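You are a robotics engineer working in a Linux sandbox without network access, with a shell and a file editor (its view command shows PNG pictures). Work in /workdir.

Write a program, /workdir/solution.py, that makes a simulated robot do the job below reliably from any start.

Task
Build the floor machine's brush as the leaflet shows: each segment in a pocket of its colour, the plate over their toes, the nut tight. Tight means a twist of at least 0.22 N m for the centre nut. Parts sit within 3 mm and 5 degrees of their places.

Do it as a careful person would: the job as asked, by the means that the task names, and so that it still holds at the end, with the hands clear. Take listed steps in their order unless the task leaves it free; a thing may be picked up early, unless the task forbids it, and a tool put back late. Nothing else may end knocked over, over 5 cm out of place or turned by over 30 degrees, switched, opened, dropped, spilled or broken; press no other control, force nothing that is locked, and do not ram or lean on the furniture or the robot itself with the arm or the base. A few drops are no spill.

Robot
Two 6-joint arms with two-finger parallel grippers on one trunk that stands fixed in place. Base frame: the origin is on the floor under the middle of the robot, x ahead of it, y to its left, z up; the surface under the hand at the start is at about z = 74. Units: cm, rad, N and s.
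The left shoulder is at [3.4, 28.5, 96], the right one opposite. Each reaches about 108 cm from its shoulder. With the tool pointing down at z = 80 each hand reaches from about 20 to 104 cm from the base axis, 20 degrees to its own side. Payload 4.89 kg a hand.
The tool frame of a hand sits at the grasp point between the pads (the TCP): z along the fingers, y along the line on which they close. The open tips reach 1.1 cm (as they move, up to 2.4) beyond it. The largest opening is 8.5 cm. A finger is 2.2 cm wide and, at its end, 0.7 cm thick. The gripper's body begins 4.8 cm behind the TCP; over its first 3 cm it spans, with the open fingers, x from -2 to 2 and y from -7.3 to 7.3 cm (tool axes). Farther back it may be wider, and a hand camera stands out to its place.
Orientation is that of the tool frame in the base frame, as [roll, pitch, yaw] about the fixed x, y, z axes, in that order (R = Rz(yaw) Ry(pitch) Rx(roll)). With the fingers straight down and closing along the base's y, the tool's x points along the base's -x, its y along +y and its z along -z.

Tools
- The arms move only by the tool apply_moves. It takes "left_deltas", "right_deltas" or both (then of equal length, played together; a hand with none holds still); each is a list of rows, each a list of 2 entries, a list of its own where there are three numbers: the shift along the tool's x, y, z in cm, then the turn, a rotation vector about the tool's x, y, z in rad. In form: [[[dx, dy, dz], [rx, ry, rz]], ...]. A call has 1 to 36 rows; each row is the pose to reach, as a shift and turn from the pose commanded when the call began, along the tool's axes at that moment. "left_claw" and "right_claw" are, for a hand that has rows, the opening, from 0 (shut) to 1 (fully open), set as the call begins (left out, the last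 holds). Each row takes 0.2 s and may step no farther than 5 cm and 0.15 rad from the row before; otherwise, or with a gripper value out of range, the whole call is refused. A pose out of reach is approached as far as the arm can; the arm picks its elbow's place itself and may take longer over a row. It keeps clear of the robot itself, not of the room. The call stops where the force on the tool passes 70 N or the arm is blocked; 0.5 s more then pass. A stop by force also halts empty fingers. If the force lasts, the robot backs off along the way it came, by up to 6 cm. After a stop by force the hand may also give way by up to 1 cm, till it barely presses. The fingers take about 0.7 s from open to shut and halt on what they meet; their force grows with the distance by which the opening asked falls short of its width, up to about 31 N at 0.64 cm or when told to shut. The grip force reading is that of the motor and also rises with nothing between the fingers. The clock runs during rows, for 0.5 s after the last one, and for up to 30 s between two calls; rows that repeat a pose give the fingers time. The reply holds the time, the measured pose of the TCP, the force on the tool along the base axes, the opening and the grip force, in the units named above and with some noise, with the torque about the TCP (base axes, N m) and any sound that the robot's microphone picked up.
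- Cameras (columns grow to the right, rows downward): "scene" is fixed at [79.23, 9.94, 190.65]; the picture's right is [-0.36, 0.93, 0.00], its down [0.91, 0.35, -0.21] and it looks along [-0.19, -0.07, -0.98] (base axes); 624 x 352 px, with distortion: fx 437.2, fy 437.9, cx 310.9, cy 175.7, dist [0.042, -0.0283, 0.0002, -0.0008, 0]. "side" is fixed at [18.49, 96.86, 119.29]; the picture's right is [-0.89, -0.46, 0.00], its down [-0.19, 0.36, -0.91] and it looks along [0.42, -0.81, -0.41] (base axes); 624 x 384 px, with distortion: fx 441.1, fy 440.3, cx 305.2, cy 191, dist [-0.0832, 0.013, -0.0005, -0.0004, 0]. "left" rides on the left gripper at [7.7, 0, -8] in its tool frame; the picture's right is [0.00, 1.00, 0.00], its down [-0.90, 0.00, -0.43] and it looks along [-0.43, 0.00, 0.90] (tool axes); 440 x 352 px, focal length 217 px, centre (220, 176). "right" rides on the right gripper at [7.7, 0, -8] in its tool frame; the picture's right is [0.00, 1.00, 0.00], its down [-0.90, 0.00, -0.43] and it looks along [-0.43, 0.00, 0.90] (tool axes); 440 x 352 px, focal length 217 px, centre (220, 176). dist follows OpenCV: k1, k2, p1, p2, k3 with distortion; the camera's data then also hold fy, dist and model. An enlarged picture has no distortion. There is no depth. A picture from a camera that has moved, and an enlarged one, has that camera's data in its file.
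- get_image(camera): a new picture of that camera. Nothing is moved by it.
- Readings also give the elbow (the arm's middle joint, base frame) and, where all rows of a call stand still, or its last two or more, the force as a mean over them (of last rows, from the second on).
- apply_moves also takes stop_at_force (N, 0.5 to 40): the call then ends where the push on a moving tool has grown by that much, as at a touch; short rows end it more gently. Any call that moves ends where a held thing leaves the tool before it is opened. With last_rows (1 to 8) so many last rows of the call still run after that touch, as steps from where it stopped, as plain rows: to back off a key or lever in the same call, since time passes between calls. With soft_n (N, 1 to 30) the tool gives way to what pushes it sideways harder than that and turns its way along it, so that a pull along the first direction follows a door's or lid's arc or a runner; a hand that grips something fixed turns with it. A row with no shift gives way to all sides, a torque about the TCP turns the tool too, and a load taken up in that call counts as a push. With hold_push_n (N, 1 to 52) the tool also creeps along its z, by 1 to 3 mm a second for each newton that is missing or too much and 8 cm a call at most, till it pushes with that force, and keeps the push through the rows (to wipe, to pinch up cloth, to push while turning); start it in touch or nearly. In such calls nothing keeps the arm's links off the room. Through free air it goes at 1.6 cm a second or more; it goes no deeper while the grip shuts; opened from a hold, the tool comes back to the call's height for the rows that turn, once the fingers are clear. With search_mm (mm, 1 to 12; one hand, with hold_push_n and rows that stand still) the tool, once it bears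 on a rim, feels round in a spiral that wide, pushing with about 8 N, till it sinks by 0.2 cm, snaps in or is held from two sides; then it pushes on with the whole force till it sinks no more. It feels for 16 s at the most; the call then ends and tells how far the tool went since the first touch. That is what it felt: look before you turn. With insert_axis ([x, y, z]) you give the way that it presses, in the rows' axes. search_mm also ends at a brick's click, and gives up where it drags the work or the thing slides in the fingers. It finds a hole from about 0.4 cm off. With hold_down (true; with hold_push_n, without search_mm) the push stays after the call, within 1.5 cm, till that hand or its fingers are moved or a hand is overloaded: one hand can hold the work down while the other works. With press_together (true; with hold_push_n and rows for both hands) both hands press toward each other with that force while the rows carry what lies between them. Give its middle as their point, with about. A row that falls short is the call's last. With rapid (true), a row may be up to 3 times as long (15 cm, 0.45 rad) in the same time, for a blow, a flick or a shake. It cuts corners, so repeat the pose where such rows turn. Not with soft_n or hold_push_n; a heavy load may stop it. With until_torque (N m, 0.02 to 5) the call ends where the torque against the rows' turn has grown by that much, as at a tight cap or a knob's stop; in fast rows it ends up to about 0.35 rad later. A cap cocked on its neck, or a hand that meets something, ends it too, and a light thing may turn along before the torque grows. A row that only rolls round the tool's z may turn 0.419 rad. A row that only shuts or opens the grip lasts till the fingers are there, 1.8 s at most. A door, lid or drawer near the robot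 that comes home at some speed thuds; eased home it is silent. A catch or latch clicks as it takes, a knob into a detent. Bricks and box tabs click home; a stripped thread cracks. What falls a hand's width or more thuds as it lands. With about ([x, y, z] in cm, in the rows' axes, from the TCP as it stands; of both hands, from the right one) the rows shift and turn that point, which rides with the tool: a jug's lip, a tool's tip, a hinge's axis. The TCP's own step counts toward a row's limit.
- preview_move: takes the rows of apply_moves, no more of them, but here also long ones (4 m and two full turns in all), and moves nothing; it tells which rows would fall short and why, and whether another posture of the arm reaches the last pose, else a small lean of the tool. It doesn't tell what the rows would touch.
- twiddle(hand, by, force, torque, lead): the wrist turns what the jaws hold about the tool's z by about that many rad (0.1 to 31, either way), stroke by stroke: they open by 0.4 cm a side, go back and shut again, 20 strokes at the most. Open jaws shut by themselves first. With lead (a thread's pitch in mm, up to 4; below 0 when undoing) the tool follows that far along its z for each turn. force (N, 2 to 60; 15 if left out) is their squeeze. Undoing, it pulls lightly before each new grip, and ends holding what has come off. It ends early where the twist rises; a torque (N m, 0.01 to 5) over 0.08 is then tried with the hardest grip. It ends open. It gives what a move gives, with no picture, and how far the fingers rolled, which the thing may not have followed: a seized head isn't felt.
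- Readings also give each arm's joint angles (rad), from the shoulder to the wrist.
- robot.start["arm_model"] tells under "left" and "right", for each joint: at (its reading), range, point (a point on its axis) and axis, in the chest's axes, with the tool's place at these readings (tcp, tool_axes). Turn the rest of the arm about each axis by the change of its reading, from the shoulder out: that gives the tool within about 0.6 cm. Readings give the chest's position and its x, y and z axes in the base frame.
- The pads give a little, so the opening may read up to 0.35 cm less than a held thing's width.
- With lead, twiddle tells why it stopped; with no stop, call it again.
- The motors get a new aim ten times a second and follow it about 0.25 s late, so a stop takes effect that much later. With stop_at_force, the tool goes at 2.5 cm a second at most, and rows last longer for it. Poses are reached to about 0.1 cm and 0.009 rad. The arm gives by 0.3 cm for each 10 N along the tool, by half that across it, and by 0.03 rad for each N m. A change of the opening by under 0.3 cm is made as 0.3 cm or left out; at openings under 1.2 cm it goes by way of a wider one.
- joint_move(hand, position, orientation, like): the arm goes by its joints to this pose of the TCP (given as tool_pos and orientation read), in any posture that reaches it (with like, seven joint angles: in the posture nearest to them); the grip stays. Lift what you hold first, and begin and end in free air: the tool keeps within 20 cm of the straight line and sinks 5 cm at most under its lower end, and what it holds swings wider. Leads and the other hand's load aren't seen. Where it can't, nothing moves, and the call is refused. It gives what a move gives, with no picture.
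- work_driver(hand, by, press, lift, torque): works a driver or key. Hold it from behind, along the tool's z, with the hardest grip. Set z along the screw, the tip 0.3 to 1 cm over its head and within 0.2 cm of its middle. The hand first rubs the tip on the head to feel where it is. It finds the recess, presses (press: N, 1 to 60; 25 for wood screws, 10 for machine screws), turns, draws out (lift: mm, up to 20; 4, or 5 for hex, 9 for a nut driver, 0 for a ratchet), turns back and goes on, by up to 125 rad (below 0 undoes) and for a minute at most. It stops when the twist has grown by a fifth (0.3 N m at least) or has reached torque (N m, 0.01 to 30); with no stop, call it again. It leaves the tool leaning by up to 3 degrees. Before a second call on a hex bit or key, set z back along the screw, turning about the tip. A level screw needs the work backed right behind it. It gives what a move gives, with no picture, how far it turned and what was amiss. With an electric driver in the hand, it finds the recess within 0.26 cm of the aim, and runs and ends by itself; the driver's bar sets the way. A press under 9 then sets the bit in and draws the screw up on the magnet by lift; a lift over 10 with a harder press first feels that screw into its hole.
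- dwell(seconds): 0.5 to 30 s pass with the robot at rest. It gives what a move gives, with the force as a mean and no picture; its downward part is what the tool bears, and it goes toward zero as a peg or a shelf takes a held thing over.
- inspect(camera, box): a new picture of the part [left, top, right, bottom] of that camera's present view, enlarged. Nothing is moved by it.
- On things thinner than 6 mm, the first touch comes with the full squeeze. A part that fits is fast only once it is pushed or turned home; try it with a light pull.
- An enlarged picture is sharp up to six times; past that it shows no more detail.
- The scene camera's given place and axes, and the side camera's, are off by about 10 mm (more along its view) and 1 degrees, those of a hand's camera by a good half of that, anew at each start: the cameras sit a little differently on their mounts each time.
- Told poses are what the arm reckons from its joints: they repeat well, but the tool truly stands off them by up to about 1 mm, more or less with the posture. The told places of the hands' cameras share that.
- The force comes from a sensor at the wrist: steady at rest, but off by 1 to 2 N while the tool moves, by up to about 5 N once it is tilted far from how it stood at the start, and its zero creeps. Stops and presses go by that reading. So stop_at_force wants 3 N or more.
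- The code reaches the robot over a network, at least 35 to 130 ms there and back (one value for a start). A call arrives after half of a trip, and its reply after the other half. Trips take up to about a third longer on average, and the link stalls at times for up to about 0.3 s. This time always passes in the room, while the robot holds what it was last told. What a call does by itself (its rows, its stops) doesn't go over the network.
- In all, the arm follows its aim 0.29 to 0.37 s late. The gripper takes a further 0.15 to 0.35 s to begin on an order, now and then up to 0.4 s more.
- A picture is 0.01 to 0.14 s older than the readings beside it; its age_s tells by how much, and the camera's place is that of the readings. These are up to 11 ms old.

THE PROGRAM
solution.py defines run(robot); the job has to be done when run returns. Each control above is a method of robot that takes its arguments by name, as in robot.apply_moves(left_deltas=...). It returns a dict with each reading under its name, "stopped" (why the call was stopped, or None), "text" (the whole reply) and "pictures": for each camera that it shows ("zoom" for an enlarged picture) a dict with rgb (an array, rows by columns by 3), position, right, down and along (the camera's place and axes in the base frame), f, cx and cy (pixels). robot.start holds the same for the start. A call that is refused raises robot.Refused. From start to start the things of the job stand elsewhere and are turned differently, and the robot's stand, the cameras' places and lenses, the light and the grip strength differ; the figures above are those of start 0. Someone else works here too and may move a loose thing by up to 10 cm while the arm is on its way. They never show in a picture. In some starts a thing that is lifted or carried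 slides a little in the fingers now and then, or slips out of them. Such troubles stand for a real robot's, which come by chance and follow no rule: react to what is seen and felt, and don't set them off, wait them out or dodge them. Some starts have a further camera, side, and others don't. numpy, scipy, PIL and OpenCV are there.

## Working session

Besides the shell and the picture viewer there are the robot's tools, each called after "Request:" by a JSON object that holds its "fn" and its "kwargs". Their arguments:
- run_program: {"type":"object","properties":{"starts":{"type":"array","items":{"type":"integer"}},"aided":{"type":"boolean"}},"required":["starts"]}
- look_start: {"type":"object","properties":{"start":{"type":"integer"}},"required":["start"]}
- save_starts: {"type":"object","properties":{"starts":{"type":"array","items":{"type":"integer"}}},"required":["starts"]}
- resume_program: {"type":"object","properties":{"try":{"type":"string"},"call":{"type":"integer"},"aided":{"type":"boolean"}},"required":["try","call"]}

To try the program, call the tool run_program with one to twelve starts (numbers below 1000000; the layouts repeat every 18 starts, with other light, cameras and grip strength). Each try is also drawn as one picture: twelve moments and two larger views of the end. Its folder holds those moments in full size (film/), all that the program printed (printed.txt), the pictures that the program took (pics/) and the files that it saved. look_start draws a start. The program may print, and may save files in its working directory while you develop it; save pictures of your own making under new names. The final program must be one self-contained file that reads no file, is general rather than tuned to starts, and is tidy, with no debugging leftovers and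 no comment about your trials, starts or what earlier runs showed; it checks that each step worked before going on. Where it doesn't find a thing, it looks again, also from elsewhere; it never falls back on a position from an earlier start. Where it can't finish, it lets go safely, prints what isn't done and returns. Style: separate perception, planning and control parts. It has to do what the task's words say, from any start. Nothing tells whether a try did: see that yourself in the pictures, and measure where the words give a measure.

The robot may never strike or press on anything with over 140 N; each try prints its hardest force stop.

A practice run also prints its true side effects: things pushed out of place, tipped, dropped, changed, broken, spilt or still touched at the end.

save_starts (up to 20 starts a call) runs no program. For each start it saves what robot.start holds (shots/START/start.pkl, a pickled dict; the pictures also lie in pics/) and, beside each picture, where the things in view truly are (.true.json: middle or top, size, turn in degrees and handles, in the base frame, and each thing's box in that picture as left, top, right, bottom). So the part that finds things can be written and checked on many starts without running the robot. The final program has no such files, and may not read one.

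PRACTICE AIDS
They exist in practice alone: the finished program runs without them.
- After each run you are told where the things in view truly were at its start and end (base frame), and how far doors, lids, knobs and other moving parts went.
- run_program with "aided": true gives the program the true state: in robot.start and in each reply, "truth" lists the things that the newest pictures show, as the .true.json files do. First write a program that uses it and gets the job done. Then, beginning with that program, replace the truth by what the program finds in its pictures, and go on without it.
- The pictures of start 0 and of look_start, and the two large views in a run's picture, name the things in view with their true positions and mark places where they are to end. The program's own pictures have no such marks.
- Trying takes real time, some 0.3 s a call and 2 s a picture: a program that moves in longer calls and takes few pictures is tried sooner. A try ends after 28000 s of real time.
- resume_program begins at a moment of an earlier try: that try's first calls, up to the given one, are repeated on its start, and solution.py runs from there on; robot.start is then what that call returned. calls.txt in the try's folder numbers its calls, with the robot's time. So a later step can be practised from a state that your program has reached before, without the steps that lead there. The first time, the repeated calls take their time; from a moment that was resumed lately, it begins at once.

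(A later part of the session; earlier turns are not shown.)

Request:
{"fn": "run_program", "kwargs": {"starts": [8000]}}

```text
start 8000: the program ran to its end; ended at 813 s after 287 calls; force stops 0; side effects: none; picture: runs/026_start8000/film.png
truly, at the start (base frame, cm): brush disc middle [59.3, 8.3, 76.5], turned -83.0 degrees; brush segment middle [48.2, 28.8, 76.5], turned -16.0 degrees; brush segment middle [50.2, 42.5, 76.5], turned -155.0 degrees; brush segment middle [45.0, -18.8, 76.5], turned -8.0 degrees; brush segment middle [48.2, 51.8, 76.5], turned -33.0 degrees; brush segment middle [70.5, -13.3, 76.5], turned 139.0 degrees; brush segment middle [68.4, -42.4, 76.5], turned 57.0 degrees; brush segment middle [61.0, 56.8, 76.5], turned 22.0 degrees; brush segment middle [62.5, -29.6, 76.5], turned 98.0 degrees; clamp plate middle [74.5, 39.9, 74.8], turned 90.0 degrees; centre nut middle [84.2, -22.7, 74.8], turned -91.0 degrees; brush leaflet middle [87.3, 11.5, 87.3], turned -88.0 degrees
truly, at the end (base frame, cm): brush disc middle [59.3, 8.3, 76.5], turned -83.0 degrees; brush segment middle [67.8, 9.2, 78.0], turned 6.0 degrees; brush segment middle [64.6, 15.0, 78.0], turned 52.0 degrees; brush segment middle [60.3, -0.2, 78.0], turned -83.0 degrees; brush segment middle [66.0, 3.0, 78.0], turned -38.0 degrees; brush segment middle [50.9, 7.3, 78.0], turned -173.0 degrees; brush segment middle [52.7, 13.6, 78.0], turned 142.0 degrees; brush segment middle [58.4, 16.7, 78.0], turned 97.0 degrees; brush segment middle [54.1, 1.6, 78.0], turned -129.0 degrees; clamp plate middle [59.4, 8.3, 77.0], turned 91.0 degrees; centre nut middle [59.3, 8.3, 78.6], turned -118.0 degrees
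truly, parts that move: light switch rocker turns from -7 (shut) to 7 (open) degrees: 7 at the start, 7 to 7 on the way, 7 at the end
The brush is built.
calls 287 robot 813s real 428s
```

```bash
cd /workdir && cp dev/solution_final.py solution.py && ls runs/025_start8000/pics | head -8; ls runs/025_start8000/pics | wc -l; ls runs/025_start8000/film; cat runs/025_start8000/pics/$(ls runs/025_start8000/pics | grep json | sed -n 30p); echo; awk '{printf "%s:%s:%s ", $1, $2, substr($4,1,3)} NR%12==0{print ""}' runs/025_start8000/calls.txt
```

```text
000_left.json
000_left.png
000_right.json
000_right.png
000_scene.json
000_scene.png
000_side.json
000_side.png
160
00_0s.png
01_34s.png
02_73s.png
03_115s.png
04_162s.png
05_249s.png
06_310s.png
07_439s.png
08_615s.png
09_782s.png
10_946s.png
11_1104s.png
{"position": [58.28, 16.75, 96.84], "right": [-0.993, -0.1186, 0.0023], "down": [-0.1061, 0.8968, 0.4296], "along": [-0.053, 0.4262, -0.9031], "f": 434.8, "cx": 220.0, "cy": 308.0, "age_s": 0.083}
1:2.0:app 2:2.1:get 3:3.9:app 4:3.9:get 5:5.7:app 6:5.8:get 7:7.5:app 8:7.6:get 9:11.0:app 10:14.6:app 11:14.7:get 12:17.9:app 
13:18.0:get 14:20.8:app 15:20.9:get 16:22.9:app 17:23.0:get 18:25.9:app 19:25.9:get 20:29.0:app 21:29.1:get 22:34.1:app 23:38.1:app 24:38.1:get 
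25:41.2:app 26:41.3:get 27:44.3:app 28:44.4:get 29:46.4:app 30:46.5:get 31:49.4:app 32:49.4:get 33:52.5:app 34:52.5:get 35:59.2:app 36:59.3:get 
37:60.8:app 38:60.9:get 39:62.4:app 40:66.7:app 41:69.1:app 42:71.0:app 43:72.6:app 44:75.3:app 45:75.4:ins 46:77.0:app 47:82.3:app 48:85.5:app 
49:87.6:app 50:89.3:app 51:91.5:app 52:91.6:get 53:95.3:app 54:95.4:get 55:96.9:app 56:101.2:app 57:103.5:app 58:105.5:app 59:107.0:app 60:111.8:app 
61:114.7:app 62:114.8:ins 63:116.4:app 64:121.2:app 65:123.0:app 66:127.8:app 67:130.7:app 68:136.1:app 69:138.4:app 70:139.9:app 71:143.5:app 72:143.6:get 
73:147.3:app 74:147.4:get 75:148.9:app 76:153.2:app 77:155.5:app 78:157.5:app 79:159.0:app 80:162.4:app 81:162.4:ins 82:164.0:app 83:169.2:app 84:172.0:app 
85:189.4:app 86:191.2:app 87:193.1:app 88:194.7:app 89:194.7:ins 90:196.3:app 91:201.5:app 92:204.4:app 93:221.8:app 94:223.4:app 95:225.4:app 96:228.8:app 
97:234.8:app 98:237.8:app 99:239.9:app 100:241.6:app 101:245.2:app 102:245.3:get 103:249.0:app 104:249.1:get 105:250.6:app 106:254.9:app 107:257.3:app 108:259.2:app 
109:260.8:app 110:263.9:app 111:264.0:ins 112:265.6:app 113:271.0:app 114:274.3:app 115:276.4:app 116:278.1:app 117:280.3:app 118:280.4:get 119:284.3:app 120:287.4:app 
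121:287.5:get 122:289.0:app 123:293.4:app 124:295.7:app 125:297.7:app 126:299.2:app 127:302.6:app 128:302.6:ins 129:304.3:app 130:309.6:app 131:312.8:app 132:314.9:app 
133:316.7:app 134:318.8:app 135:318.9:get 136:321.6:app 137:321.7:get 138:323.2:app 139:327.5:app 140:329.9:app 141:331.3:app 142:333.0:app 143:336.0:app 144:336.1:get 
145:338.1:app 146:338.2:get 147:342.9:app 148:343.0:get 149:347.8:app 150:351.9:app 151:352.0:get 152:356.6:app 153:356.7:get 154:361.6:app 155:363.7:app 156:363.8:get 
157:365.3:app 158:369.7:app 159:372.0:app 160:374.0:app 161:375.5:app 162:378.1:app 163:378.1:ins 164:379.8:app 165:385.1:app 166:388.6:app 167:390.7:app 168:392.5:app 
169:394.6:app 170:394.7:get 171:398.5:app 172:398.6:get 173:400.1:app 174:404.5:app 175:406.8:app 176:408.8:app 177:410.3:app 178:413.1:app 179:414.4:app 180:418.2:app 
181:418.3:get 182:420.8:app 183:420.9:get 184:425.7:app 185:425.8:get 186:430.5:app 187:434.7:app 188:434.7:get 189:439.0:app 190:439.1:get 191:442.5:app 192:442.6:get 
193:444.1:app 194:448.5:app 195:450.8:app 196:452.8:app 197:454.3:app 198:459.3:app 199:459.3:ins 200:461.0:app 201:466.1:app 202:467.9:app 203:469.9:app 204:475.3:app 
205:481.3:app 206:483.2:app 207:485.3:app 208:487.1:app 209:490.2:app 210:490.3:get 211:495.3:app 212:497.9:app 213:497.9:get 214:499.5:app 215:503.8:app 216:505.9:app 
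217:507.9:app 218:509.4:app 219:514.2:app 220:517.9:app 221:518.0:ins 222:519.6:app 223:524.8:app 224:528.1:app 225:530.4:app 226:532.1:app 227:534.3:app 228:534.4:get 
229:537.0:app 230:537.0:get 231:538.5:app 232:542.9:app 233:545.2:app 234:547.2:app 235:548.7:app 236:551.5:app 237:551.5:ins 238:553.2:app 239:558.3:app 240:561.5:app 
241:563.8:app 242:565.6:app 243:567.7:app 244:567.8:get 245:572.2:app 246:574.7:app 247:574.8:get 248:576.3:app 249:580.7:app 250:582.8:app 251:584.8:app 252:586.3:app 
253:589.2:app 254:589.3:ins 255:591.0:app 256:596.3:app 257:599.5:app 258:601.6:app 259:603.4:app 260:605.5:app 261:605.6:get 262:609.2:app 263:609.2:get 264:610.8:app 
265:615.1:app 266:617.5:app 267:619.4:app 268:621.0:app 269:624.7:app 270:624.8:ins 271:626.5:app 272:631.8:app 273:634.0:app 274:635.5:app 275:637.4:app 276:641.3:app 
277:647.2:app 278:649.5:app 279:651.6:app 280:653.4:app 281:656.7:app 282:656.8:get 283:661.8:app 284:664.4:app 285:664.4:get 286:665.9:app 287:670.2:app 288:672.6:app 
289:674.5:app 290:676.1:app 291:680.0:app 292:680.1:ins 293:681.8:app 294:687.2:app 295:689.1:app 296:706.5:app 297:708.1:app 298:710.1:app 299:711.6:app 300:711.7:ins 
301:713.4:app 302:719.0:app 303:721.8:app 304:739.2:app 305:740.9:app 306:742.9:app 307:746.7:app 308:752.5:app 309:755.3:app 310:757.3:app 311:759.0:app 312:762.4:app 
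313:762.5:get 314:766.0:app 315:766.1:get 316:767.6:app 317:771.9:app 318:774.3:app 319:776.2:app 320:777.8:app 321:781.7:app 322:781.8:ins 323:783.5:app 324:788.8:app 
325:792.0:app 326:794.1:app 327:795.9:app 328:798.0:app 329:798.1:get 330:803.1:app 331:805.0:app 332:805.1:get 333:806.5:app 334:810.9:app 335:813.2:app 336:815.1:app 
337:815.2:ins 338:818.0:app 339:818.1:get 340:819.5:app 341:821.7:app 342:825.6:app 343:831.2:app 344:833.3:app 345:835.1:app 346:837.4:app 347:839.2:app 348:843.1:app 
349:846.5:app 350:848.2:app 351:853.0:app 352:854.7:app 353:859.7:app 354:859.8:get 355:861.2:app 356:865.6:app 357:867.9:app 358:869.9:app 359:869.9:ins 360:873.3:app 
361:873.4:get 362:874.9:app 363:876.8:app 364:879.9:app 365:945.8:twi 366:947.1:app 367:1014.9:twi 368:1016.2:app 369:1065.0:twi 370:1066.4:app 371:1079.4:twi 372:1080.9:app 
373:1085.7:app 374:1087.8:app 375:1089.6:app 376:1091.7:app 377:1095.3:app 378:1096.8:app 379:1101.6:app 380:1104.3:app 
```

```bash
cd /workdir && wc -l src/*.py && cat src/3_*.py
```

```text
   70 src/0_head.py
  146 src/1_shapes.py
  582 src/2_perception.py
  551 src/3_planning.py
  126 src/4_control.py
  519 src/5_job.py
 1994 total


# ======================================================================================
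# Planning
# ======================================================================================

FINGERS_DOWN = make_pose(turn=(math.pi, 0, 0))
PAD_HALF_WIDTH, PAD_THICKNESS = 1.1, 0.7
HELD_WIDTH = {"red": 3.0, "blue": 3.0, "plate": 3.2, "nut": 3.7}
TIP_HEIGHT = {"red": 0.9, "blue": 0.9, "plate": 0.55, "nut": 0.4}
TOUCHES = {"red": (0, SEGMENT_HEIGHT), "blue": (0, SEGMENT_HEIGHT), "plate": (5.2, 0.3), "nut": (0, NUT_HEIGHT)}
LIFT, LONGEST_SLIDE, DRAG = 8.0, 4.2, 3.0
LEAST_ROOM, AMPLE_ROOM = 0.3, 3.0
STEEPEST_LEAN, TOE_SHADOW = 1.07, 0.88
ROW_SHIFT, ROW_TURN = 4.5, 0.13
RELAY_COST = 100.0


class Setback(Exception):
    """A step went wrong; it may be tried anew. `doubt` names a kind of part and a place to look for it."""

    def __init__(self, reason, doubt=None):
        super().__init__(reason)
        self.doubt = doubt


class Unfinished(Exception):
    """The job cannot go on."""


def other_side(side):
    return "left" if side == "right" else "right"


def lean_of(tool):
    """The angle between the fingers and straight down."""
    return math.acos(np.clip(-tool[2, 2], -1, 1))


def quarters_off(pose):
    """By how many quarter turns a part in this pose is off upright."""
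    return round(1 - pose[2, 2])


class Linkage:
    """An arm's build, read from the robot's model of it."""

    def __init__(self, model, chest):
        points, axes = transform(chest, model["point"]), np.asarray(model["axis"]) @ chest[:3, :3].T
        tool, across = transform(chest, model["tcp"]), axes[1]
        self.base = points[0]
        self.length = sum(np.linalg.norm(np.cross(points[b] - points[a], across)) for a, b in ((1, 3), (3, 4)))
        self.link = abs((points[4] - points[6]) @ axes[5])
        self.hand = abs((tool - points[5]) @ axes[6])
        self.offset = (points[6] - self.base) @ across
        self.roll_limit = model["range"][6][1]

    def posture(self, pose):
        """The azimuth of the arm's plane, the wrist's roll, and the place of the link behind the wrist."""
        wrist = pose[:3, 3] - self.hand * pose[:3, 2]
        out = wrist - self.base
        azimuth = math.atan2(out[1], out[0]) - math.asin(self.offset / max(math.hypot(*out[:2]), 20.0))
        link = unit(np.cross(pose[:3, 2], (-math.sin(azimuth), math.cos(azimuth), 0)))
        return azimuth, math.atan2(-link @ pose[:3, 1], -link @ pose[:3, 0]), wrist - self.link * link

    def spare(self, pose):
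        """How far the pose lies within the arm's reach and its wrist's range, roughly in cm."""
        _, roll, knuckle = self.posture(pose)
        span = math.sqrt(max(np.sum((knuckle - self.base) ** 2) - self.offset ** 2, 0))
        return min(1.5 * (self.length - span), span - 15, 12 * (self.roll_limit - 0.04 - abs(roll)))

    def glide(self, start, goal):
        """Poses one row apart from start to goal; the hand turns the way that the wrist's range allows."""
        tilts, headings = [], []
        for pose in (start, goal):
            axis = np.cross(-UP, pose[:3, 2])
            tilts.append(axis / np.sinc(lean_of(pose) / math.pi))
            natural = sum(self.posture(pose)[:2]) + math.pi
            headings.append(natural + wrap(yaw_of(make_pose(turn=-tilts[-1]) @ pose) - natural))
        ends = np.column_stack([(start[:3, 3], goal[:3, 3]), tilts, headings])
        change = ends[1] - ends[0]
        rows = math.ceil(max(np.linalg.norm(change[:3]) / ROW_SHIFT, 1e-6,
                             (np.linalg.norm(change[3:6]) + abs(change[6])) / ROW_TURN))
        return [make_pose(at[:3], at[3:6]) @ level_pose(0, 0, 0, at[6]) @ FINGERS_DOWN
                for at in np.linspace(*ends, rows + 1)[1:]]


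@dataclass
class Grip:
    """A way to hold a part.

    `tool` is the hand's pose in the part's frame as the fingers close, and `held` once the part has
    settled between them.
    """

    kind: str
    tool: np.ndarray
    held: np.ndarray
    width: float
    opening: float
    effort: float
    from_above: bool = False
    suits_assembly: bool = False

    def rests(self):
        """The poses over a level spot in which this grip can lay the part down; upright comes first."""
        axis = np.array([1, 0, 0]) if self.kind in COLOURS else self.held[:3, 1]
        corners = np.vstack([shape.corners for shape in shapes_of(self.kind)])
        balls, rests = hand_balls(self.width), []
        for quarters in (0,) if self.kind == "plate" else (0, 1, -1, 2):
            rest = make_pose(turn=axis * quarters * math.pi / 2)
            rest[:3, 3] = -np.r_[transform(rest, middle_of(self.kind))[:2], transform(rest, corners)[:, 2].min()]
            tool = rest @ self.held
            clear = np.all(transform(tool, balls[:, :3])[:, 2] > 1.2 * balls[:, 3])
            if abs(tool[2, 1]) < 0.01 and lean_of(tool) < STEEPEST_LEAN and clear:
                rests.append(rest)
        return rests


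def top_grip(kind, heading, pitch=0.0, roll=0.0):
    """A grip from above on a segment's block, the plate's boss or the nut's rim."""
    width = HELD_WIDTH[kind]

    def tool(roll):
        tips = (TIP_HEIGHT[kind] - 0.65 * (roll != 0 and kind in COLOURS) + PAD_HALF_WIDTH * abs(math.sin(pitch))
                + (width / 2 + PAD_THICKNESS) * abs(math.sin(roll)))
        return (level_pose(middle_of(kind)[0], 0, tips, heading) @ FINGERS_DOWN @ make_pose(turn=(0, pitch, 0))
                @ make_pose(turn=(roll, 0, 0)) @ make_pose((0, 0, -tip_reach(width))))

    return Grip(kind, tool(roll), tool(0.0), width, width + 2 + 4 * abs(roll), 20 * abs(pitch) + 35 * abs(roll),
                from_above=True, suits_assembly=roll == 0 and (pitch == 0 or kind in COLOURS))


def top_grips(kind):
    headings = (0, math.pi) if kind in COLOURS else np.arange(16) * math.pi / 8
    leans = itertools.product((0, -0.12, 0.12, -0.24, 0.24, -0.36, 0.36), (0, -0.12, 0.12, -0.22, 0.22))
    grips = [top_grip(kind, heading, *lean) for lean in leans for heading in headings]
    return sorted(grips, key=lambda grip: grip.effort)


def all_round_grips(kind):
    """Grips from every side, for a part that has fallen or is hard to get at.

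    Fingers that take a segment end to end must pass its toe, so they cannot come from straight under its block.
    """
    if kind in COLOURS:
        spans = [((1, 0, 0), 7.4, (BLOCK_MIDDLE, 0, 3.2), 0)]
        spans += [(axis, width, middle_of(kind) + (along, 0, 0), 2 + abs(along))
                  for axis, width in (((0, 1, 0), 2.7), ((0, 0, 1), SEGMENT_HEIGHT)) for along in (0, -2.5, 2.5)]
    elif kind == "nut":
        spans = [(axis, HELD_WIDTH[kind], (0, 0, height), 0)
                 for axis in cylinder(1, 0, sides=24)[:12] for height in (0.35, NUT_HEIGHT - 0.35)]
    else:
        return top_grips(kind)
    grips = []
    for (axis, width, pinch, effort), way, (depth, shallow) in itertools.product(spans, (1, -1), ((0.4, 0), (-0.3, 8))):
        closing = way * np.array(axis, float)
        fingers = unit(np.cross(closing, (1, 0, 0) if abs(axis[2]) else UP))
        start = np.eye(4)
        start[:3] = np.column_stack([np.cross(closing, fingers), closing, fingers, pinch])
        for swing in np.radians(np.arange(0, 360, 7.5 if width > 7 else 15)):
            tool = start @ make_pose(turn=(0, swing, 0)) @ make_pose((0, 0, depth - tip_reach(width)))
            meets_toe = width > 7 and tool[2, 2] > math.cos(TOE_SHADOW)
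            if not meets_toe and (kind in COLOURS or not shallow):
                grips.append(Grip(kind, tool, tool, width, min(width + 1.8, FULL_OPENING), 6 + effort + shallow))
    return grips


def hand_balls(opening, load=None):
    """Balls (x, y, z, radius) in the tool's frame that cover the hand, its camera and the part in it.

    A segment gets room below it, since it may slide down to its bristles' ends and still be held.
    """
    half, tip = opening / 2, tip_reach(opening)
    finger = [(-0.55, half + 0.35, tip - 0.62, 0.6), (0.55, half + 0.35, tip - 0.62, 0.6),
              (0, half + 0.5, tip - 2.6, 1.0), (0, half + 1.6, tip - 5.5, 1.8), (0, min(half + 1.8, 5.2), -6.3, 2.2)]
    balls = [(x, side * y, z, radius) for x, y, z, radius in finger for side in (-1, 1)]
    balls += [(0, 0, -9, 4.3), (0, 0, -14, 4.5), (0, 0, -19, 5), (0, 0, -25, 6.5)]
    balls += [(7.9, 0, -9.2, 3.3), (5, 0, -12, 2.5)]
    if load is not None:
        if load.is_segment:
            centres, radius = transform(load.pose, list(itertools.product((-3, 0, 3), [0], (1.5, 3.6)))), 1.6
            centres = np.vstack([centres, centres + (0, 0, LONGEST_SLIDE - 0.8)])
        else:
            centres, radius = transform(load.pose, cylinder(4.2 if load.kind == "plate" else 1.1, 0.8, sides=10)), 0.9
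        balls += [(*centre, radius) for centre in centres]
    return np.array(balls)


def gaps_to_part(part, points):
    """Each point's distance from a part, taken as boxes (middle, half sizes) that are rounded in plan."""
    boxes = {"plate": [((0, 0, 0.8), (0, 0, 0.8), PLATE_RADIUS)], "nut": [((0, 0, 0.8), (0, 0, 0.8), 1.9)]}.get(
        part.kind, [((0, 0, 0.8), (4.5, 1.5, 0.8), 0), ((BLOCK_MIDDLE, 0, 3.3), (3.65, 1.3, 1.8), 0)])
    local, gaps = transform(np.linalg.inv(part.pose), points), np.inf
    for middle, half, rounding in boxes:
        x, y, z = np.maximum(np.abs(local - middle) - half, 0).T
        gaps = np.minimum(gaps, np.hypot(np.maximum(np.hypot(x, y) - rounding, 0), z))
    return gaps


@dataclass
class World:
    """What is known of the table and the things on it. `fitted` holds "plate" and "nut" once these are."""

    table: float = NOMINAL_TABLE
    disc: np.ndarray = None
    leaflet: np.ndarray = None
    loose: list = field(default_factory=list)
    filled: set = field(default_factory=set)
    fitted: set = field(default_factory=set)
    places: list = field(default_factory=list)

    def loose_of(self, kind):
        return [part for part in self.loose if part.kind == kind]

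    def empty_pockets(self, colour):
        return [pocket for pocket in POCKETS if pocket_colour(pocket) == colour and pocket not in self.filled]

    def seated(self, pocket):
        return Part(pocket_colour(pocket), self.disc @ seat(pocket))

    def clamping_plate(self):
        return Part("plate", shifted(self.disc, TOE_HEIGHT * UP))

    def wanted(self, kind):
        """How many parts of this kind are still to be fitted."""
        return len(self.empty_pockets(kind)) if kind in COLOURS else int(kind not in self.fitted)

    def lacks(self, kind):
        return len(self.loose_of(kind)) < self.wanted(kind)

    def shapes(self, ignored=None):
        """The placed shapes of the disc and of all known parts, but for one loose part or one pocket's segment."""
        parts = [part for part in self.loose if part is not ignored] + [self.clamping_plate()] * bool(self.fitted)
        disc = placed(disc_shapes(self.filled - {ignored}), self.disc)
        return disc + [shape for part in parts for shape in part.shapes]

    def note(self, part):
        """Takes in a part, unless one is known to lie there."""
        if all(np.linalg.norm(other.middle - part.middle) > 3 for other in self.loose):
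            self.loose.append(part)
            self.places.append(part.pose[:2, 3])

    def forget_at(self, part):
        """Forgets what was thought to lie where this part has been found."""
        self.loose = [other for other in self.loose if np.linalg.norm(other.middle - part.middle) > 2.2]
        self.filled = {pocket for pocket in self.filled if pocket_colour(pocket) != part.kind
                       or np.linalg.norm(self.seated(pocket).middle - part.middle) > 3}

    def home_under(self, part):
        """The pocket, or "plate", if the part seems to lie in that place on the disc. Else None."""
        homes = {pocket: self.seated(pocket) for pocket in self.empty_pockets(part.kind)}
        if part.kind == "plate":
            homes = {"plate": self.clamping_plate()}
        for name, home in homes.items():
            alike = np.abs(np.diag(relative(home.pose, part.pose)))[0 if part.is_segment else 2] > 0.96
            if alike and part.pose[2, 2] > 0.95 and np.linalg.norm((part.middle - home.middle) * (1, 1, 0.6)) < 0.8:
                return name, home.pose
        return None

    def note_surveyed(self, part):
        """Takes in a surveyed part, as standing on the table or as fallen."""
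        tilt, slack = {"nut": (0.45, 0.22), "plate": (0.14, 0.3)}.get(part.kind, (0.22, 0.5))
        if part.pose[2, 2] > math.cos(tilt) and abs(part.middle[2] - middle_of(part.kind)[2] - self.table) < slack:
            x, y = (part.middle - part.pose[:3, 0] * middle_of(part.kind)[0])[:2]
            part = Part(part.kind, level_pose(x, y, self.table, yaw_of(part.pose)), surveyed=True)
        self.loose.append(replace(part, rating=math.inf))

    def gaps_to_floor(self, points):
        """Each point's distance from the table, the disc with its walls, the stud and the fitted plate."""
        gaps = points[:, 2] - self.table
        if self.disc is not None:
            x, y, z = transform(np.linalg.inv(self.disc), points).T
            out = np.hypot(x, y)
            aside = out * np.abs(np.sin(wrap(np.arctan2(y, x), math.pi / 4)))
            tiers = [(out - DISC_RADIUS, 0), (out - STUD_RADIUS, STUD_HEIGHT),
                     (np.maximum(aside - POCKET_HALF_WIDTH, out - DISC_RADIUS), WALL_HEIGHT)]
            if self.fitted:
                tiers += [(out - PLATE_RADIUS, TOE_HEIGHT + 0.3), (out - BOSS_RADIUS, TOE_HEIGHT + PLATE_HEIGHT)]
            for beyond, height in tiers:
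                gaps = np.minimum(gaps, np.hypot(np.maximum(beyond, 0), np.maximum(z - height, 0)))
        return gaps

    def gaps_to_leaflet(self, points):
        """Each point's distance from the leaflet and the wall behind it."""
        if self.leaflet is None:
            return np.full(len(points), np.inf)
        x, y, z = transform(np.linalg.inv(self.leaflet), points).T
        front = (LEAFLET_SLANT * z - LEAFLET_HEIGHT * x) / math.hypot(LEAFLET_SLANT, LEAFLET_HEIGHT)
        profile, side = np.maximum(front, z - LEAFLET_HEIGHT), np.abs(y) - LEAFLET_HALF_WIDTH
        return np.minimum(np.hypot(np.maximum(profile, 0), np.maximum(side, 0)) - 0.7,
                          self.leaflet[0, 3] + LEAFLET_DEPTH - points[:, 0])

    def gaps_to_parts(self, points, ignored=None):
        """Each point's distance from the nearest loose or seated part."""
        parts = self.loose + [self.seated(pocket) for pocket in self.filled]
        near = [part for part in parts
                if part is not ignored and np.linalg.norm(points - part.pose[:3, 3], axis=1).min() < 18]
        return np.min([np.full(len(points), np.inf)] + [gaps_to_part(part, points) for part in near], axis=0)


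@dataclass
class Plan:
    """One part's next journey: into a pocket, onto the stud, or, as a relay, to a free spot on the table.

    `rest` is the way in which it is to be laid down there.
    """

    cost: float
    side: str
    part: Part
    grip: Grip
    rest: np.ndarray
    pocket: int = None
    relay: bool = False

    @property
    def grasp(self):
        return self.part.pose @ self.grip.tool

    @property
    def hover(self):
        return self.grasp @ make_pose((0, 0, -LIFT))

    @property
    def awkward(self):
        return self.part.fallen or not self.grip.from_above

    @property
    def lifted(self):
        return shifted(self.grasp, LIFT * UP) if self.awkward else self.hover


class Planner:
    """Chooses arms, grips, viewpoints and routes that are within reach and clear of things."""

    def __init__(self, world, linkages):
        self.world, self.linkages = world, linkages
        self.top_grips = {kind: top_grips(kind) for kind in KINDS}
        self.all_round_grips = functools.cache(all_round_grips)

    def rest_pose(self, side):
        base = self.linkages[side].base
        return level_pose(base[0] + 30, base[1] * 1.25, self.world.table + 34, math.pi) @ FINGERS_DOWN

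    def risen(self, side, pose, balls, height):
        """The pose lifted till all the balls are this high over the table, and drawn in if reach demands it."""
        linkage = self.linkages[side]
        lowest = np.min(transform(pose, balls[:, :3])[:, 2] - balls[:, 3])
        goal = shifted(pose, max(self.world.table + height - lowest, 0) * UP)
        inward = unit(linkage.base - goal[:3, 3]) * (1, 1, 0)
        return next((shifted(goal, back * inward) for back in range(8)
                     if linkage.spare(shifted(goal, back * inward)) > 0), goal)

    def room(self, side, pose, balls, ignored=None, height=-np.inf):
        """The least of the arm's spare reach and the hand's distance from things, up to AMPLE_ROOM."""
        linkage, world = self.linkages[side], self.world
        spare = min(linkage.spare(pose), AMPLE_ROOM)
        if spare < LEAST_ROOM:
            return spare
        points, radii = np.vstack([transform(pose, balls[:, :3]), linkage.posture(pose)[2]]), np.r_[balls[:, 3], 6.5]
        over_floor = np.min(world.gaps_to_floor(points) - 1.15 * radii)
        if over_floor < 0:
            return over_floor
        resting = self.rest_pose(other_side(side))[:3, 3] + 12 * UP
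        gaps = [world.gaps_to_leaflet(points), points[:, 2] - world.table - height,
                np.linalg.norm(points - resting, axis=1) - 18]
        return min(spare, np.min(gaps - radii), 0.5 + 2 * np.min(world.gaps_to_parts(points, ignored) - radii))

    def strain(self, side, poses, opening, ignored=None):
        """A cost that grows as the room at these poses shrinks; infinite where there is none."""
        cost, balls = 0.0, hand_balls(opening)
        for pose in poses:
            room = self.room(side, pose, balls, ignored)
            if room < LEAST_ROOM:
                return math.inf
            cost = max(cost, (AMPLE_ROOM - room) ** 2)
        return cost

    def pick_cost(self, plan):
        cost = self.strain(plan.side, (plan.grasp, plan.hover), plan.grip.opening, plan.part)
        if plan.awkward and cost < math.inf:
            on_the_way = [plan.grasp @ make_pose((0, 0, -back)) for back in (2, 4.5)]
            cost = max(cost, self.strain(plan.side, on_the_way, plan.grip.opening, plan.part),
                       self.strain(plan.side, (plan.grasp, plan.lifted), plan.grip.width, plan.part))
        return cost

    def place_cost(self, side, place, grip, ignored=None):
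        pose = place @ grip.held
        above = shifted(pose, (self.world.table + LIFT - place[2, 3]) * UP)
        return self.strain(side, (pose, above), min(grip.width + 1.3, FULL_OPENING), ignored)

    def stud_cost(self, side, part):
        above = shifted(self.world.disc, STUD_HEIGHT * UP)
        return min(self.place_cost(side, above, top_grip(part.kind, k * math.pi / 2), part) for k in range(4))

    def stud_place(self, side, pose, grip, height):
        """The held part's pose on the stud, turned so that the hand has room and need not turn far from `pose`."""
        heading = yaw_of(pose @ np.linalg.inv(grip.held))
        places = {turn: level_pose(*self.world.disc[:2, 3], self.world.disc[2, 3] + height, heading + turn)
                  for turn in np.arange(-7, 9) * math.pi / 8}
        return places[min(places, key=lambda turn: self.place_cost(side, places[turn], grip) + 0.3 * abs(turn))]

    def touch_pose(self, kind, place, sides):
        """One of these arms, and its pose in which the fingers just bear on a part that is in this place."""
        opening, top = TOUCHES[kind]
        options = [(grip.effort + self.place_cost(side, place, grip), side, grip)
                   for side in sides for grip in self.top_grips[kind] if grip.suits_assembly]
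        cost, side, grip = min(options, key=lambda option: option[0])
        if cost == math.inf:
            raise Setback("it cannot be reached")
        pose = place @ grip.held @ make_pose((0, 0, tip_reach(grip.width) - tip_reach(opening)))
        return side, shifted(pose, (top - TIP_HEIGHT[kind]) * UP)

    def drag_plan(self, part):
        """An arm, its pose with shut fingers on the part's top, and the level shift that frees it most. Or None."""
        world, shifts = self.world, cylinder(DRAG, 0, sides=32)
        ends = part.middle + shifts
        shift = shifts[np.argmax(np.minimum(world.gaps_to_parts(ends, part), world.gaps_to_leaflet(ends)))]
        top = (*part.middle[:2], max(shape.corners[:, 2].max() for shape in part.shapes))
        leans = [lean for angle in (0.12, 0.24, 0.36, 0.55, 0.75) for lean in cylinder(angle, 0, sides=12)]
        for lean, heading, side in itertools.product([np.zeros(3), *leans], np.arange(16) * math.pi / 8, self.linkages):
            pose = make_pose(top, lean) @ level_pose(0, 0, 0, heading) @ FINGERS_DOWN
            lowest_edge = np.clip(-4 * pose[2, :2], -1, 1) * (PAD_HALF_WIDTH, PAD_THICKNESS)
            pose = pose @ make_pose((*-lowest_edge, -tip_reach(0)))
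            if self.strain(side, (pose, shifted(pose, shift), shifted(pose, LIFT * UP)), 0, part) < math.inf:
                return side, pose, shift
        return None

    def crossing_cost(self, side, part):
        return 0.05 * abs(part.pose[1, 3] - self.linkages[side].base[1])

    def direct_plan(self, part, pocket):
        """The cheapest way for one hand to take a standing part to its place, or None."""
        best = None
        for side in self.linkages:
            fixed = self.crossing_cost(side, part) + (0.0 if part.is_segment else self.stud_cost(side, part))
            for grip in (grip for grip in self.top_grips[part.kind] if grip.suits_assembly):
                if fixed == math.inf or (best and grip.effort > best.cost):
                    break
                plan = Plan(fixed + grip.effort, side, part, grip, grip.rests[0], pocket)
                plan.cost += self.pick_cost(plan)
                if part.is_segment and plan.cost < math.inf:
                    plan.cost += self.place_cost(side, self.world.seated(pocket).pose, grip)
                if plan.cost < (best.cost if best else math.inf):
                    best = plan
        return best

    def relay_plan(self, part, pocket, grips):
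        """The cheapest way to take the part in one of these grips and set it down, upright if it can be. Or None."""
        options = []
        for grip in grips:
            lean = lean_of(part.pose @ grip.tool)
            for rest in grip.rests if lean < STEEPEST_LEAN else ():
                effort = grip.effort + 8 * (lean ** 2 + lean_of(rest @ grip.held) ** 2)
                options.append((RELAY_COST * (1 + quarters_off(rest)) + effort, grip, rest))
        best = None
        for (effort, grip, rest), side in itertools.product(sorted(options, key=lambda entry: entry[0]), self.linkages):
            if best and effort > best.cost:
                break
            plan = Plan(effort + self.crossing_cost(side, part), side, part, grip, rest, pocket, relay=True)
            plan.cost += self.pick_cost(plan)
            if plan.cost < (best.cost if best else math.inf):
                best = plan
        return best

    def plan(self, part, pocket):
        """The plainest way to get on with this part, or None."""
        plan = None
        if not part.fallen:
            plan = self.direct_plan(part, pocket) or self.relay_plan(part, pocket, self.top_grips[part.kind])
        return plan or self.relay_plan(part, pocket, self.all_round_grips(part.kind))

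    def next_plan(self, kind, busy_side):
        """What to do next for this kind of part, or None.

        Fallen parts come first. Else the pockets are shared out at least cost, and the arm at work goes on.
        """
        pockets = self.world.empty_pockets(kind) if kind in COLOURS else [None]
        fallen = [part for part in self.world.loose if part.fallen]
        rescues = (self.plan(part, pockets[0] if part.kind == kind else None) for part in fallen)
        rescue = next(filter(None, rescues), None)
        if rescue:
            return rescue
        parts = sorted(self.world.loose_of(kind), key=lambda part: -part.rating)[:len(pockets)]
        plans = {(part, pocket): self.plan(part, pocket) for part in parts for pocket in pockets}
        shares = ([plans[pair] for pair in zip(parts, order)] for order in itertools.permutations(pockets))
        share = min(shares, key=lambda share: sum(plan.cost if plan else 9 * RELAY_COST for plan in share))
        return min(filter(None, share), key=lambda plan: (plan.relay, plan.side != busy_side, plan.cost), default=None)

    def onward_cost(self, kind, pose, pocket):
        """What it would cost to take a part on from this pose on the table."""
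        part = Part(kind, pose, fallen=quarters_off(pose) > 0)
        if part.is_segment and pocket is None:
            pocket = min(self.world.empty_pockets(kind), default=COLOURS.index(kind))
        plan = self.plan(part, pocket) if part.fallen else self.direct_plan(part, pocket)
        return plan.cost - quarters_off(pose) * RELAY_COST if plan else 2 * RELAY_COST

    def free_spot(self, plan):
        """The pose in which the hand can lay its part on the table so that it can be taken on from there. Or None."""
        world, near = self.world, plan.part.pose
        hull = cv2.convexHull(np.array([*world.places, world.disc[:2, 3]], np.float32))
        points = np.array([(x, y, world.table + 1) for x in np.arange(*WORK_AREA[:2], 3.0)
                           for y in np.arange(*WORK_AREA[2:], 3.0) if cv2.pointPolygonTest(hull, (x, y), True) > -2])
        gaps = np.min([world.gaps_to_leaflet(points), world.gaps_to_parts(points),
                       np.linalg.norm(points[:, :2] - world.disc[:2, 3], axis=1) - DISC_RADIUS], axis=0)
        costs = 0.15 * np.linalg.norm(points - near[:3, 3], axis=1) + 2 * np.maximum(9 - gaps, 0)
        heading = yaw_of(near) - yaw_of(plan.rest)
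        best, best_cost = None, math.inf
        for rank, index in enumerate(index for index in np.argsort(costs) if gaps[index] > 6):
            if costs[index] > best_cost or rank > (24 if best_cost < RELAY_COST else 120):
                break
            for turn in np.arange(-3, 5) * math.pi / 4:
                spot = level_pose(*points[index, :2], world.table, heading + turn) @ plan.rest
                cost = costs[index] + 0.3 * abs(turn) + self.place_cost(plan.side, spot, plan.grip)
                if cost < best_cost:
                    cost += self.onward_cost(plan.part.kind, spot, plan.pocket)
                if cost < best_cost:
                    best, best_cost = spot, cost
        return best

    def viewpoint(self, side, target, distance, aim, like, balls):
        """A pose much like `like` whose camera has the target at this distance, `aim` off the fingers' direction."""
        lean_axis = unit(np.cross(target - self.linkages[side].base, UP))
        changes = itertools.product((0, 0.12, 0.25, 0.4, 0.55, 0.7), np.arange(-7, 9) * math.pi / 8, (1, 1.15, 1.35))
        best, best_cost = None, math.inf
        for effort, lean, turn, farther in sorted((10 * a + 3 * abs(b) + 12 * (c - 1), a, b, c) for a, b, c in changes):
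            if effort > best_cost:
                break
            pose = make_pose(turn=lean * lean_axis) @ level_pose(0, 0, 0, turn) @ like
            sight = CAMERA[:3, 3] + distance * farther * np.array([-math.sin(aim), 0, math.cos(aim)])
            pose[:3, 3] = target - pose[:3, :3] @ sight
            room = self.room(side, pose, balls, height=4)
            if room > 2 * LEAST_ROOM and effort + (AMPLE_ROOM - room) ** 2 < best_cost:
                best, best_cost = pose, effort + (AMPLE_ROOM - room) ** 2
        if best is None:
            raise Setback("no place to look from")
        return best

    def route(self, side, start, goal, balls):
        """Poses from start to goal: straight if that is clear, else drawn back toward the robot or higher."""
        needed = min(1.2, *(self.room(side, end, balls) - 0.25 for end in (start, goal)))
        farthest = max(start[0, 3], goal[0, 3])
        for rise, back in itertools.product((0, 3, 10), (0, 8, 16, 26, 38)):
            vias = [shifted(end, (min(farthest - back - end[0, 3], 0), 0, rise)) for end in (start, goal)]
            stops = [start, *vias, goal] if rise or back else [start, goal]
            poses = [pose for a, b in zip(stops, stops[1:]) for pose in self.linkages[side].glide(a, b)]
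            if all(self.room(side, pose, balls) >= needed for pose in poses):
                return poses
        raise Setback("no clear way there")
```

```bash
cd /workdir && cat src/4_*.py src/0_head.py
```

```text
# ======================================================================================
# Control
# ======================================================================================

STILL = [[0.0, 0.0, 0.0], [0.0, 0.0, 0.0]]


class Arm:
    """One arm with its gripper and camera. `load` is the part in the hand, posed in the tool's frame."""

    def __init__(self, robot, side):
        self.robot, self.side, self.readings = robot, side, dict(robot.start)
        self.mount, self.offset = np.eye(4), np.zeros(3)
        self.load, self.load_width = None, 0.0
        self.tint = table_tint(robot.start["pictures"][side]["rgb"])

    @property
    def pose(self):
        """The tool's pose, in the frame in which its camera measures."""
        turn = Rotation.from_euler("xyz", self.readings[f"{self.side}_orientation"]).as_rotvec()
        return make_pose(self.offset + self.readings[f"{self.side}_tool_pos"], turn)

    @property
    def width(self):
        return self.readings[f"{self.side}_width"]

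    @property
    def balls(self):
        return hand_balls(self.width, self.load)

    def look(self, window=None):
        """A picture from the hand's camera, of the whole view or of a window in it, less the gripper."""
        if window is None:
            shot = self.robot.get_image(camera=self.side)["pictures"][self.side]
        else:
            shot = self.robot.inspect(camera=self.side, box=window)["pictures"]["zoom"]
        picture = Picture(shot, self.tint, self.mount)
        self.offset = self.offset + 0.5 * np.clip(picture.tool[:3, 3] - self.pose[:3, 3], -0.15, 0.15)
        return picture.without(placed(hand_shapes(self.width), picture.tool), 0.1)

    def send(self, rows, **options):
        """Plays rows; returns why they were stopped, or None."""
        reply = self.robot.apply_moves(**{f"{self.side}_deltas": rows}, **options)
        self.readings.update(reply)
        if self.load is not None:
            self.check_hold()
        return reply["stopped"]

    def check_hold(self):
        """The fingers close further when a segment slides off its block, and right up when a part is gone."""
        closed_by, self.load_width = self.load_width - self.width, self.width
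        if self.width < 1.0:
            kind, self.load = self.load.kind, None
            raise Setback("it slipped out of the fingers", (kind, self.pose[:3, 3]))
        if closed_by > (0.2 if self.load.is_segment else 0.6):
            raise Setback("it has slid in the fingers")

    def play(self, poses, **options):
        start = self.pose
        steps = [relative(start, pose) for pose in poses]
        return self.send([[step[:3, 3].tolist(), turn_of(step).tolist()] for step in steps], **options)

    def claw(self, opening):
        return {} if opening is None else {f"{self.side}_claw": min(opening / FULL_OPENING, 1.0)}

    def follow(self, poses, opening=None):
        """Moves through free air and comes to rest at the last pose."""
        while poses:
            count = 34 if all(angle_between(self.pose, pose) < 2.4 for pose in poses[:34]) else 18
            batch, poses = poses[:count], poses[count:]
            stopped = self.play(batch + batch[-1:] * 2, **self.claw(opening))
            if stopped or np.linalg.norm(self.pose[:3, 3] - batch[-1][:3, 3]) > 1.0:
                raise Setback(f"the {self.side} arm did not get there ({stopped})")

    def line(self, goal, stride):
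        start = self.pose
        step = relative(start, goal)
        rows = math.ceil(np.clip(max(np.linalg.norm(step[:3, 3]) / stride, angle_between(start, goal) / 0.1), 1, 34))
        shares = np.arange(1, rows + 1) / rows
        return [start @ make_pose(share * step[:3, 3], share * turn_of(step)) for share in shares]

    def shift_to(self, goal, stride=2.5, opening=None):
        self.follow(self.line(goal, stride), opening)

    def feel_to(self, goal, force, stride):
        """Goes toward the goal till it meets this force; returns whether it did."""
        return bool(self.play(self.line(goal, stride), stop_at_force=force))

    def lower(self, goal, force, slow_from=1.5):
        """Goes down to the goal and a little past it, slowly at the end; returns whether it met this force."""
        return (self.feel_to(shifted(goal, slow_from * UP), max(force, 6), 0.4)
                or self.feel_to(shifted(goal, -0.8 * UP), force, 0.15))

    def feel_for_hole(self, force, radius_mm):
        """Presses straight down and feels round in a spiral till the part sinks in."""
        down = (self.pose[:3, :3].T @ -UP).tolist()
        self.send([STILL] * 20, hold_push_n=force, search_mm=radius_mm, insert_axis=down)

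    def drag(self, shift, force):
        """Moves by a level shift, bearing down with this force."""
        self.play(self.line(shifted(self.pose, shift), 0.2), hold_push_n=force)

    def set_fingers(self, opening):
        self.send([STILL] * 5, **self.claw(opening))

    def take(self, grip):
        """Shuts the fingers; returns whether they hold something as wide as the grip expects."""
        self.set_fingers(0)
        if abs(self.width - grip.width) > (0.45 if grip.suits_assembly else 0.7):
            return False
        self.load, self.load_width = Part(grip.kind, np.linalg.inv(grip.held)), self.width
        return True

    def release(self):
        self.load = None
        self.set_fingers(self.width + 1.3)

    def twist(self, by, torque):
        """Screws the nut by that angle; returns how far the fingers rolled and whether the torque was met."""
        self.load = None
        reply = self.robot.twiddle(hand=self.side, by=by, force=15, torque=torque,
                                   lead=math.copysign(THREAD_PITCH_MM, by))
        self.readings.update(reply)
        return abs(reply.get("fingers rolled", 0.0)), "torque" in (reply["stopped"] or "")
"""Builds the floor machine's brush in the leaflet's order: red segments, blue segments, plate, nut.

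Lengths are in cm, angles in rad, forces in N; poses are 4 x 4 matrices in the base frame.
The file has five parts: the things' shapes, perception, planning, control and the job itself.
"""

import copy
import functools
import itertools
import math
from dataclasses import dataclass, field, replace

import cv2
import numpy as np
from scipy.optimize import least_squares
from scipy.spatial.transform import Rotation

UP = np.array([0.0, 0.0, 1.0])


def make_pose(position=(0, 0, 0), turn=(0, 0, 0)):
    """The pose with this position and this rotation vector."""
    pose = np.eye(4)
    pose[:3, :3] = Rotation.from_rotvec(turn).as_matrix()
    pose[:3, 3] = position
    return pose


def level_pose(x, y, z, yaw=0.0):
    return make_pose((x, y, z), (0, 0, yaw))


def shifted(pose, shift):
    """The pose moved along the base's axes."""
    return make_pose(shift) @ pose


def transform(pose, points):
    return np.asarray(points, float) @ pose[:3, :3].T + pose[:3, 3]


def relative(frame, pose):
    return np.linalg.solve(frame, pose)


def turn_of(pose):
    return Rotation.from_matrix(pose[:3, :3]).as_rotvec()


def yaw_of(pose):
    return math.atan2(pose[1, 0], pose[0, 0])


def wrap(angle, period=2 * math.pi):
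    return (angle + period / 2) % period - period / 2


def spacing(a, b):
    """The level distance between two poses."""
    return float(np.linalg.norm(a[:2, 3] - b[:2, 3]))


def angle_between(a, b):
    return float(np.linalg.norm(turn_of(relative(a, b))))


def unit(vector):
    return vector / np.linalg.norm(vector)
```

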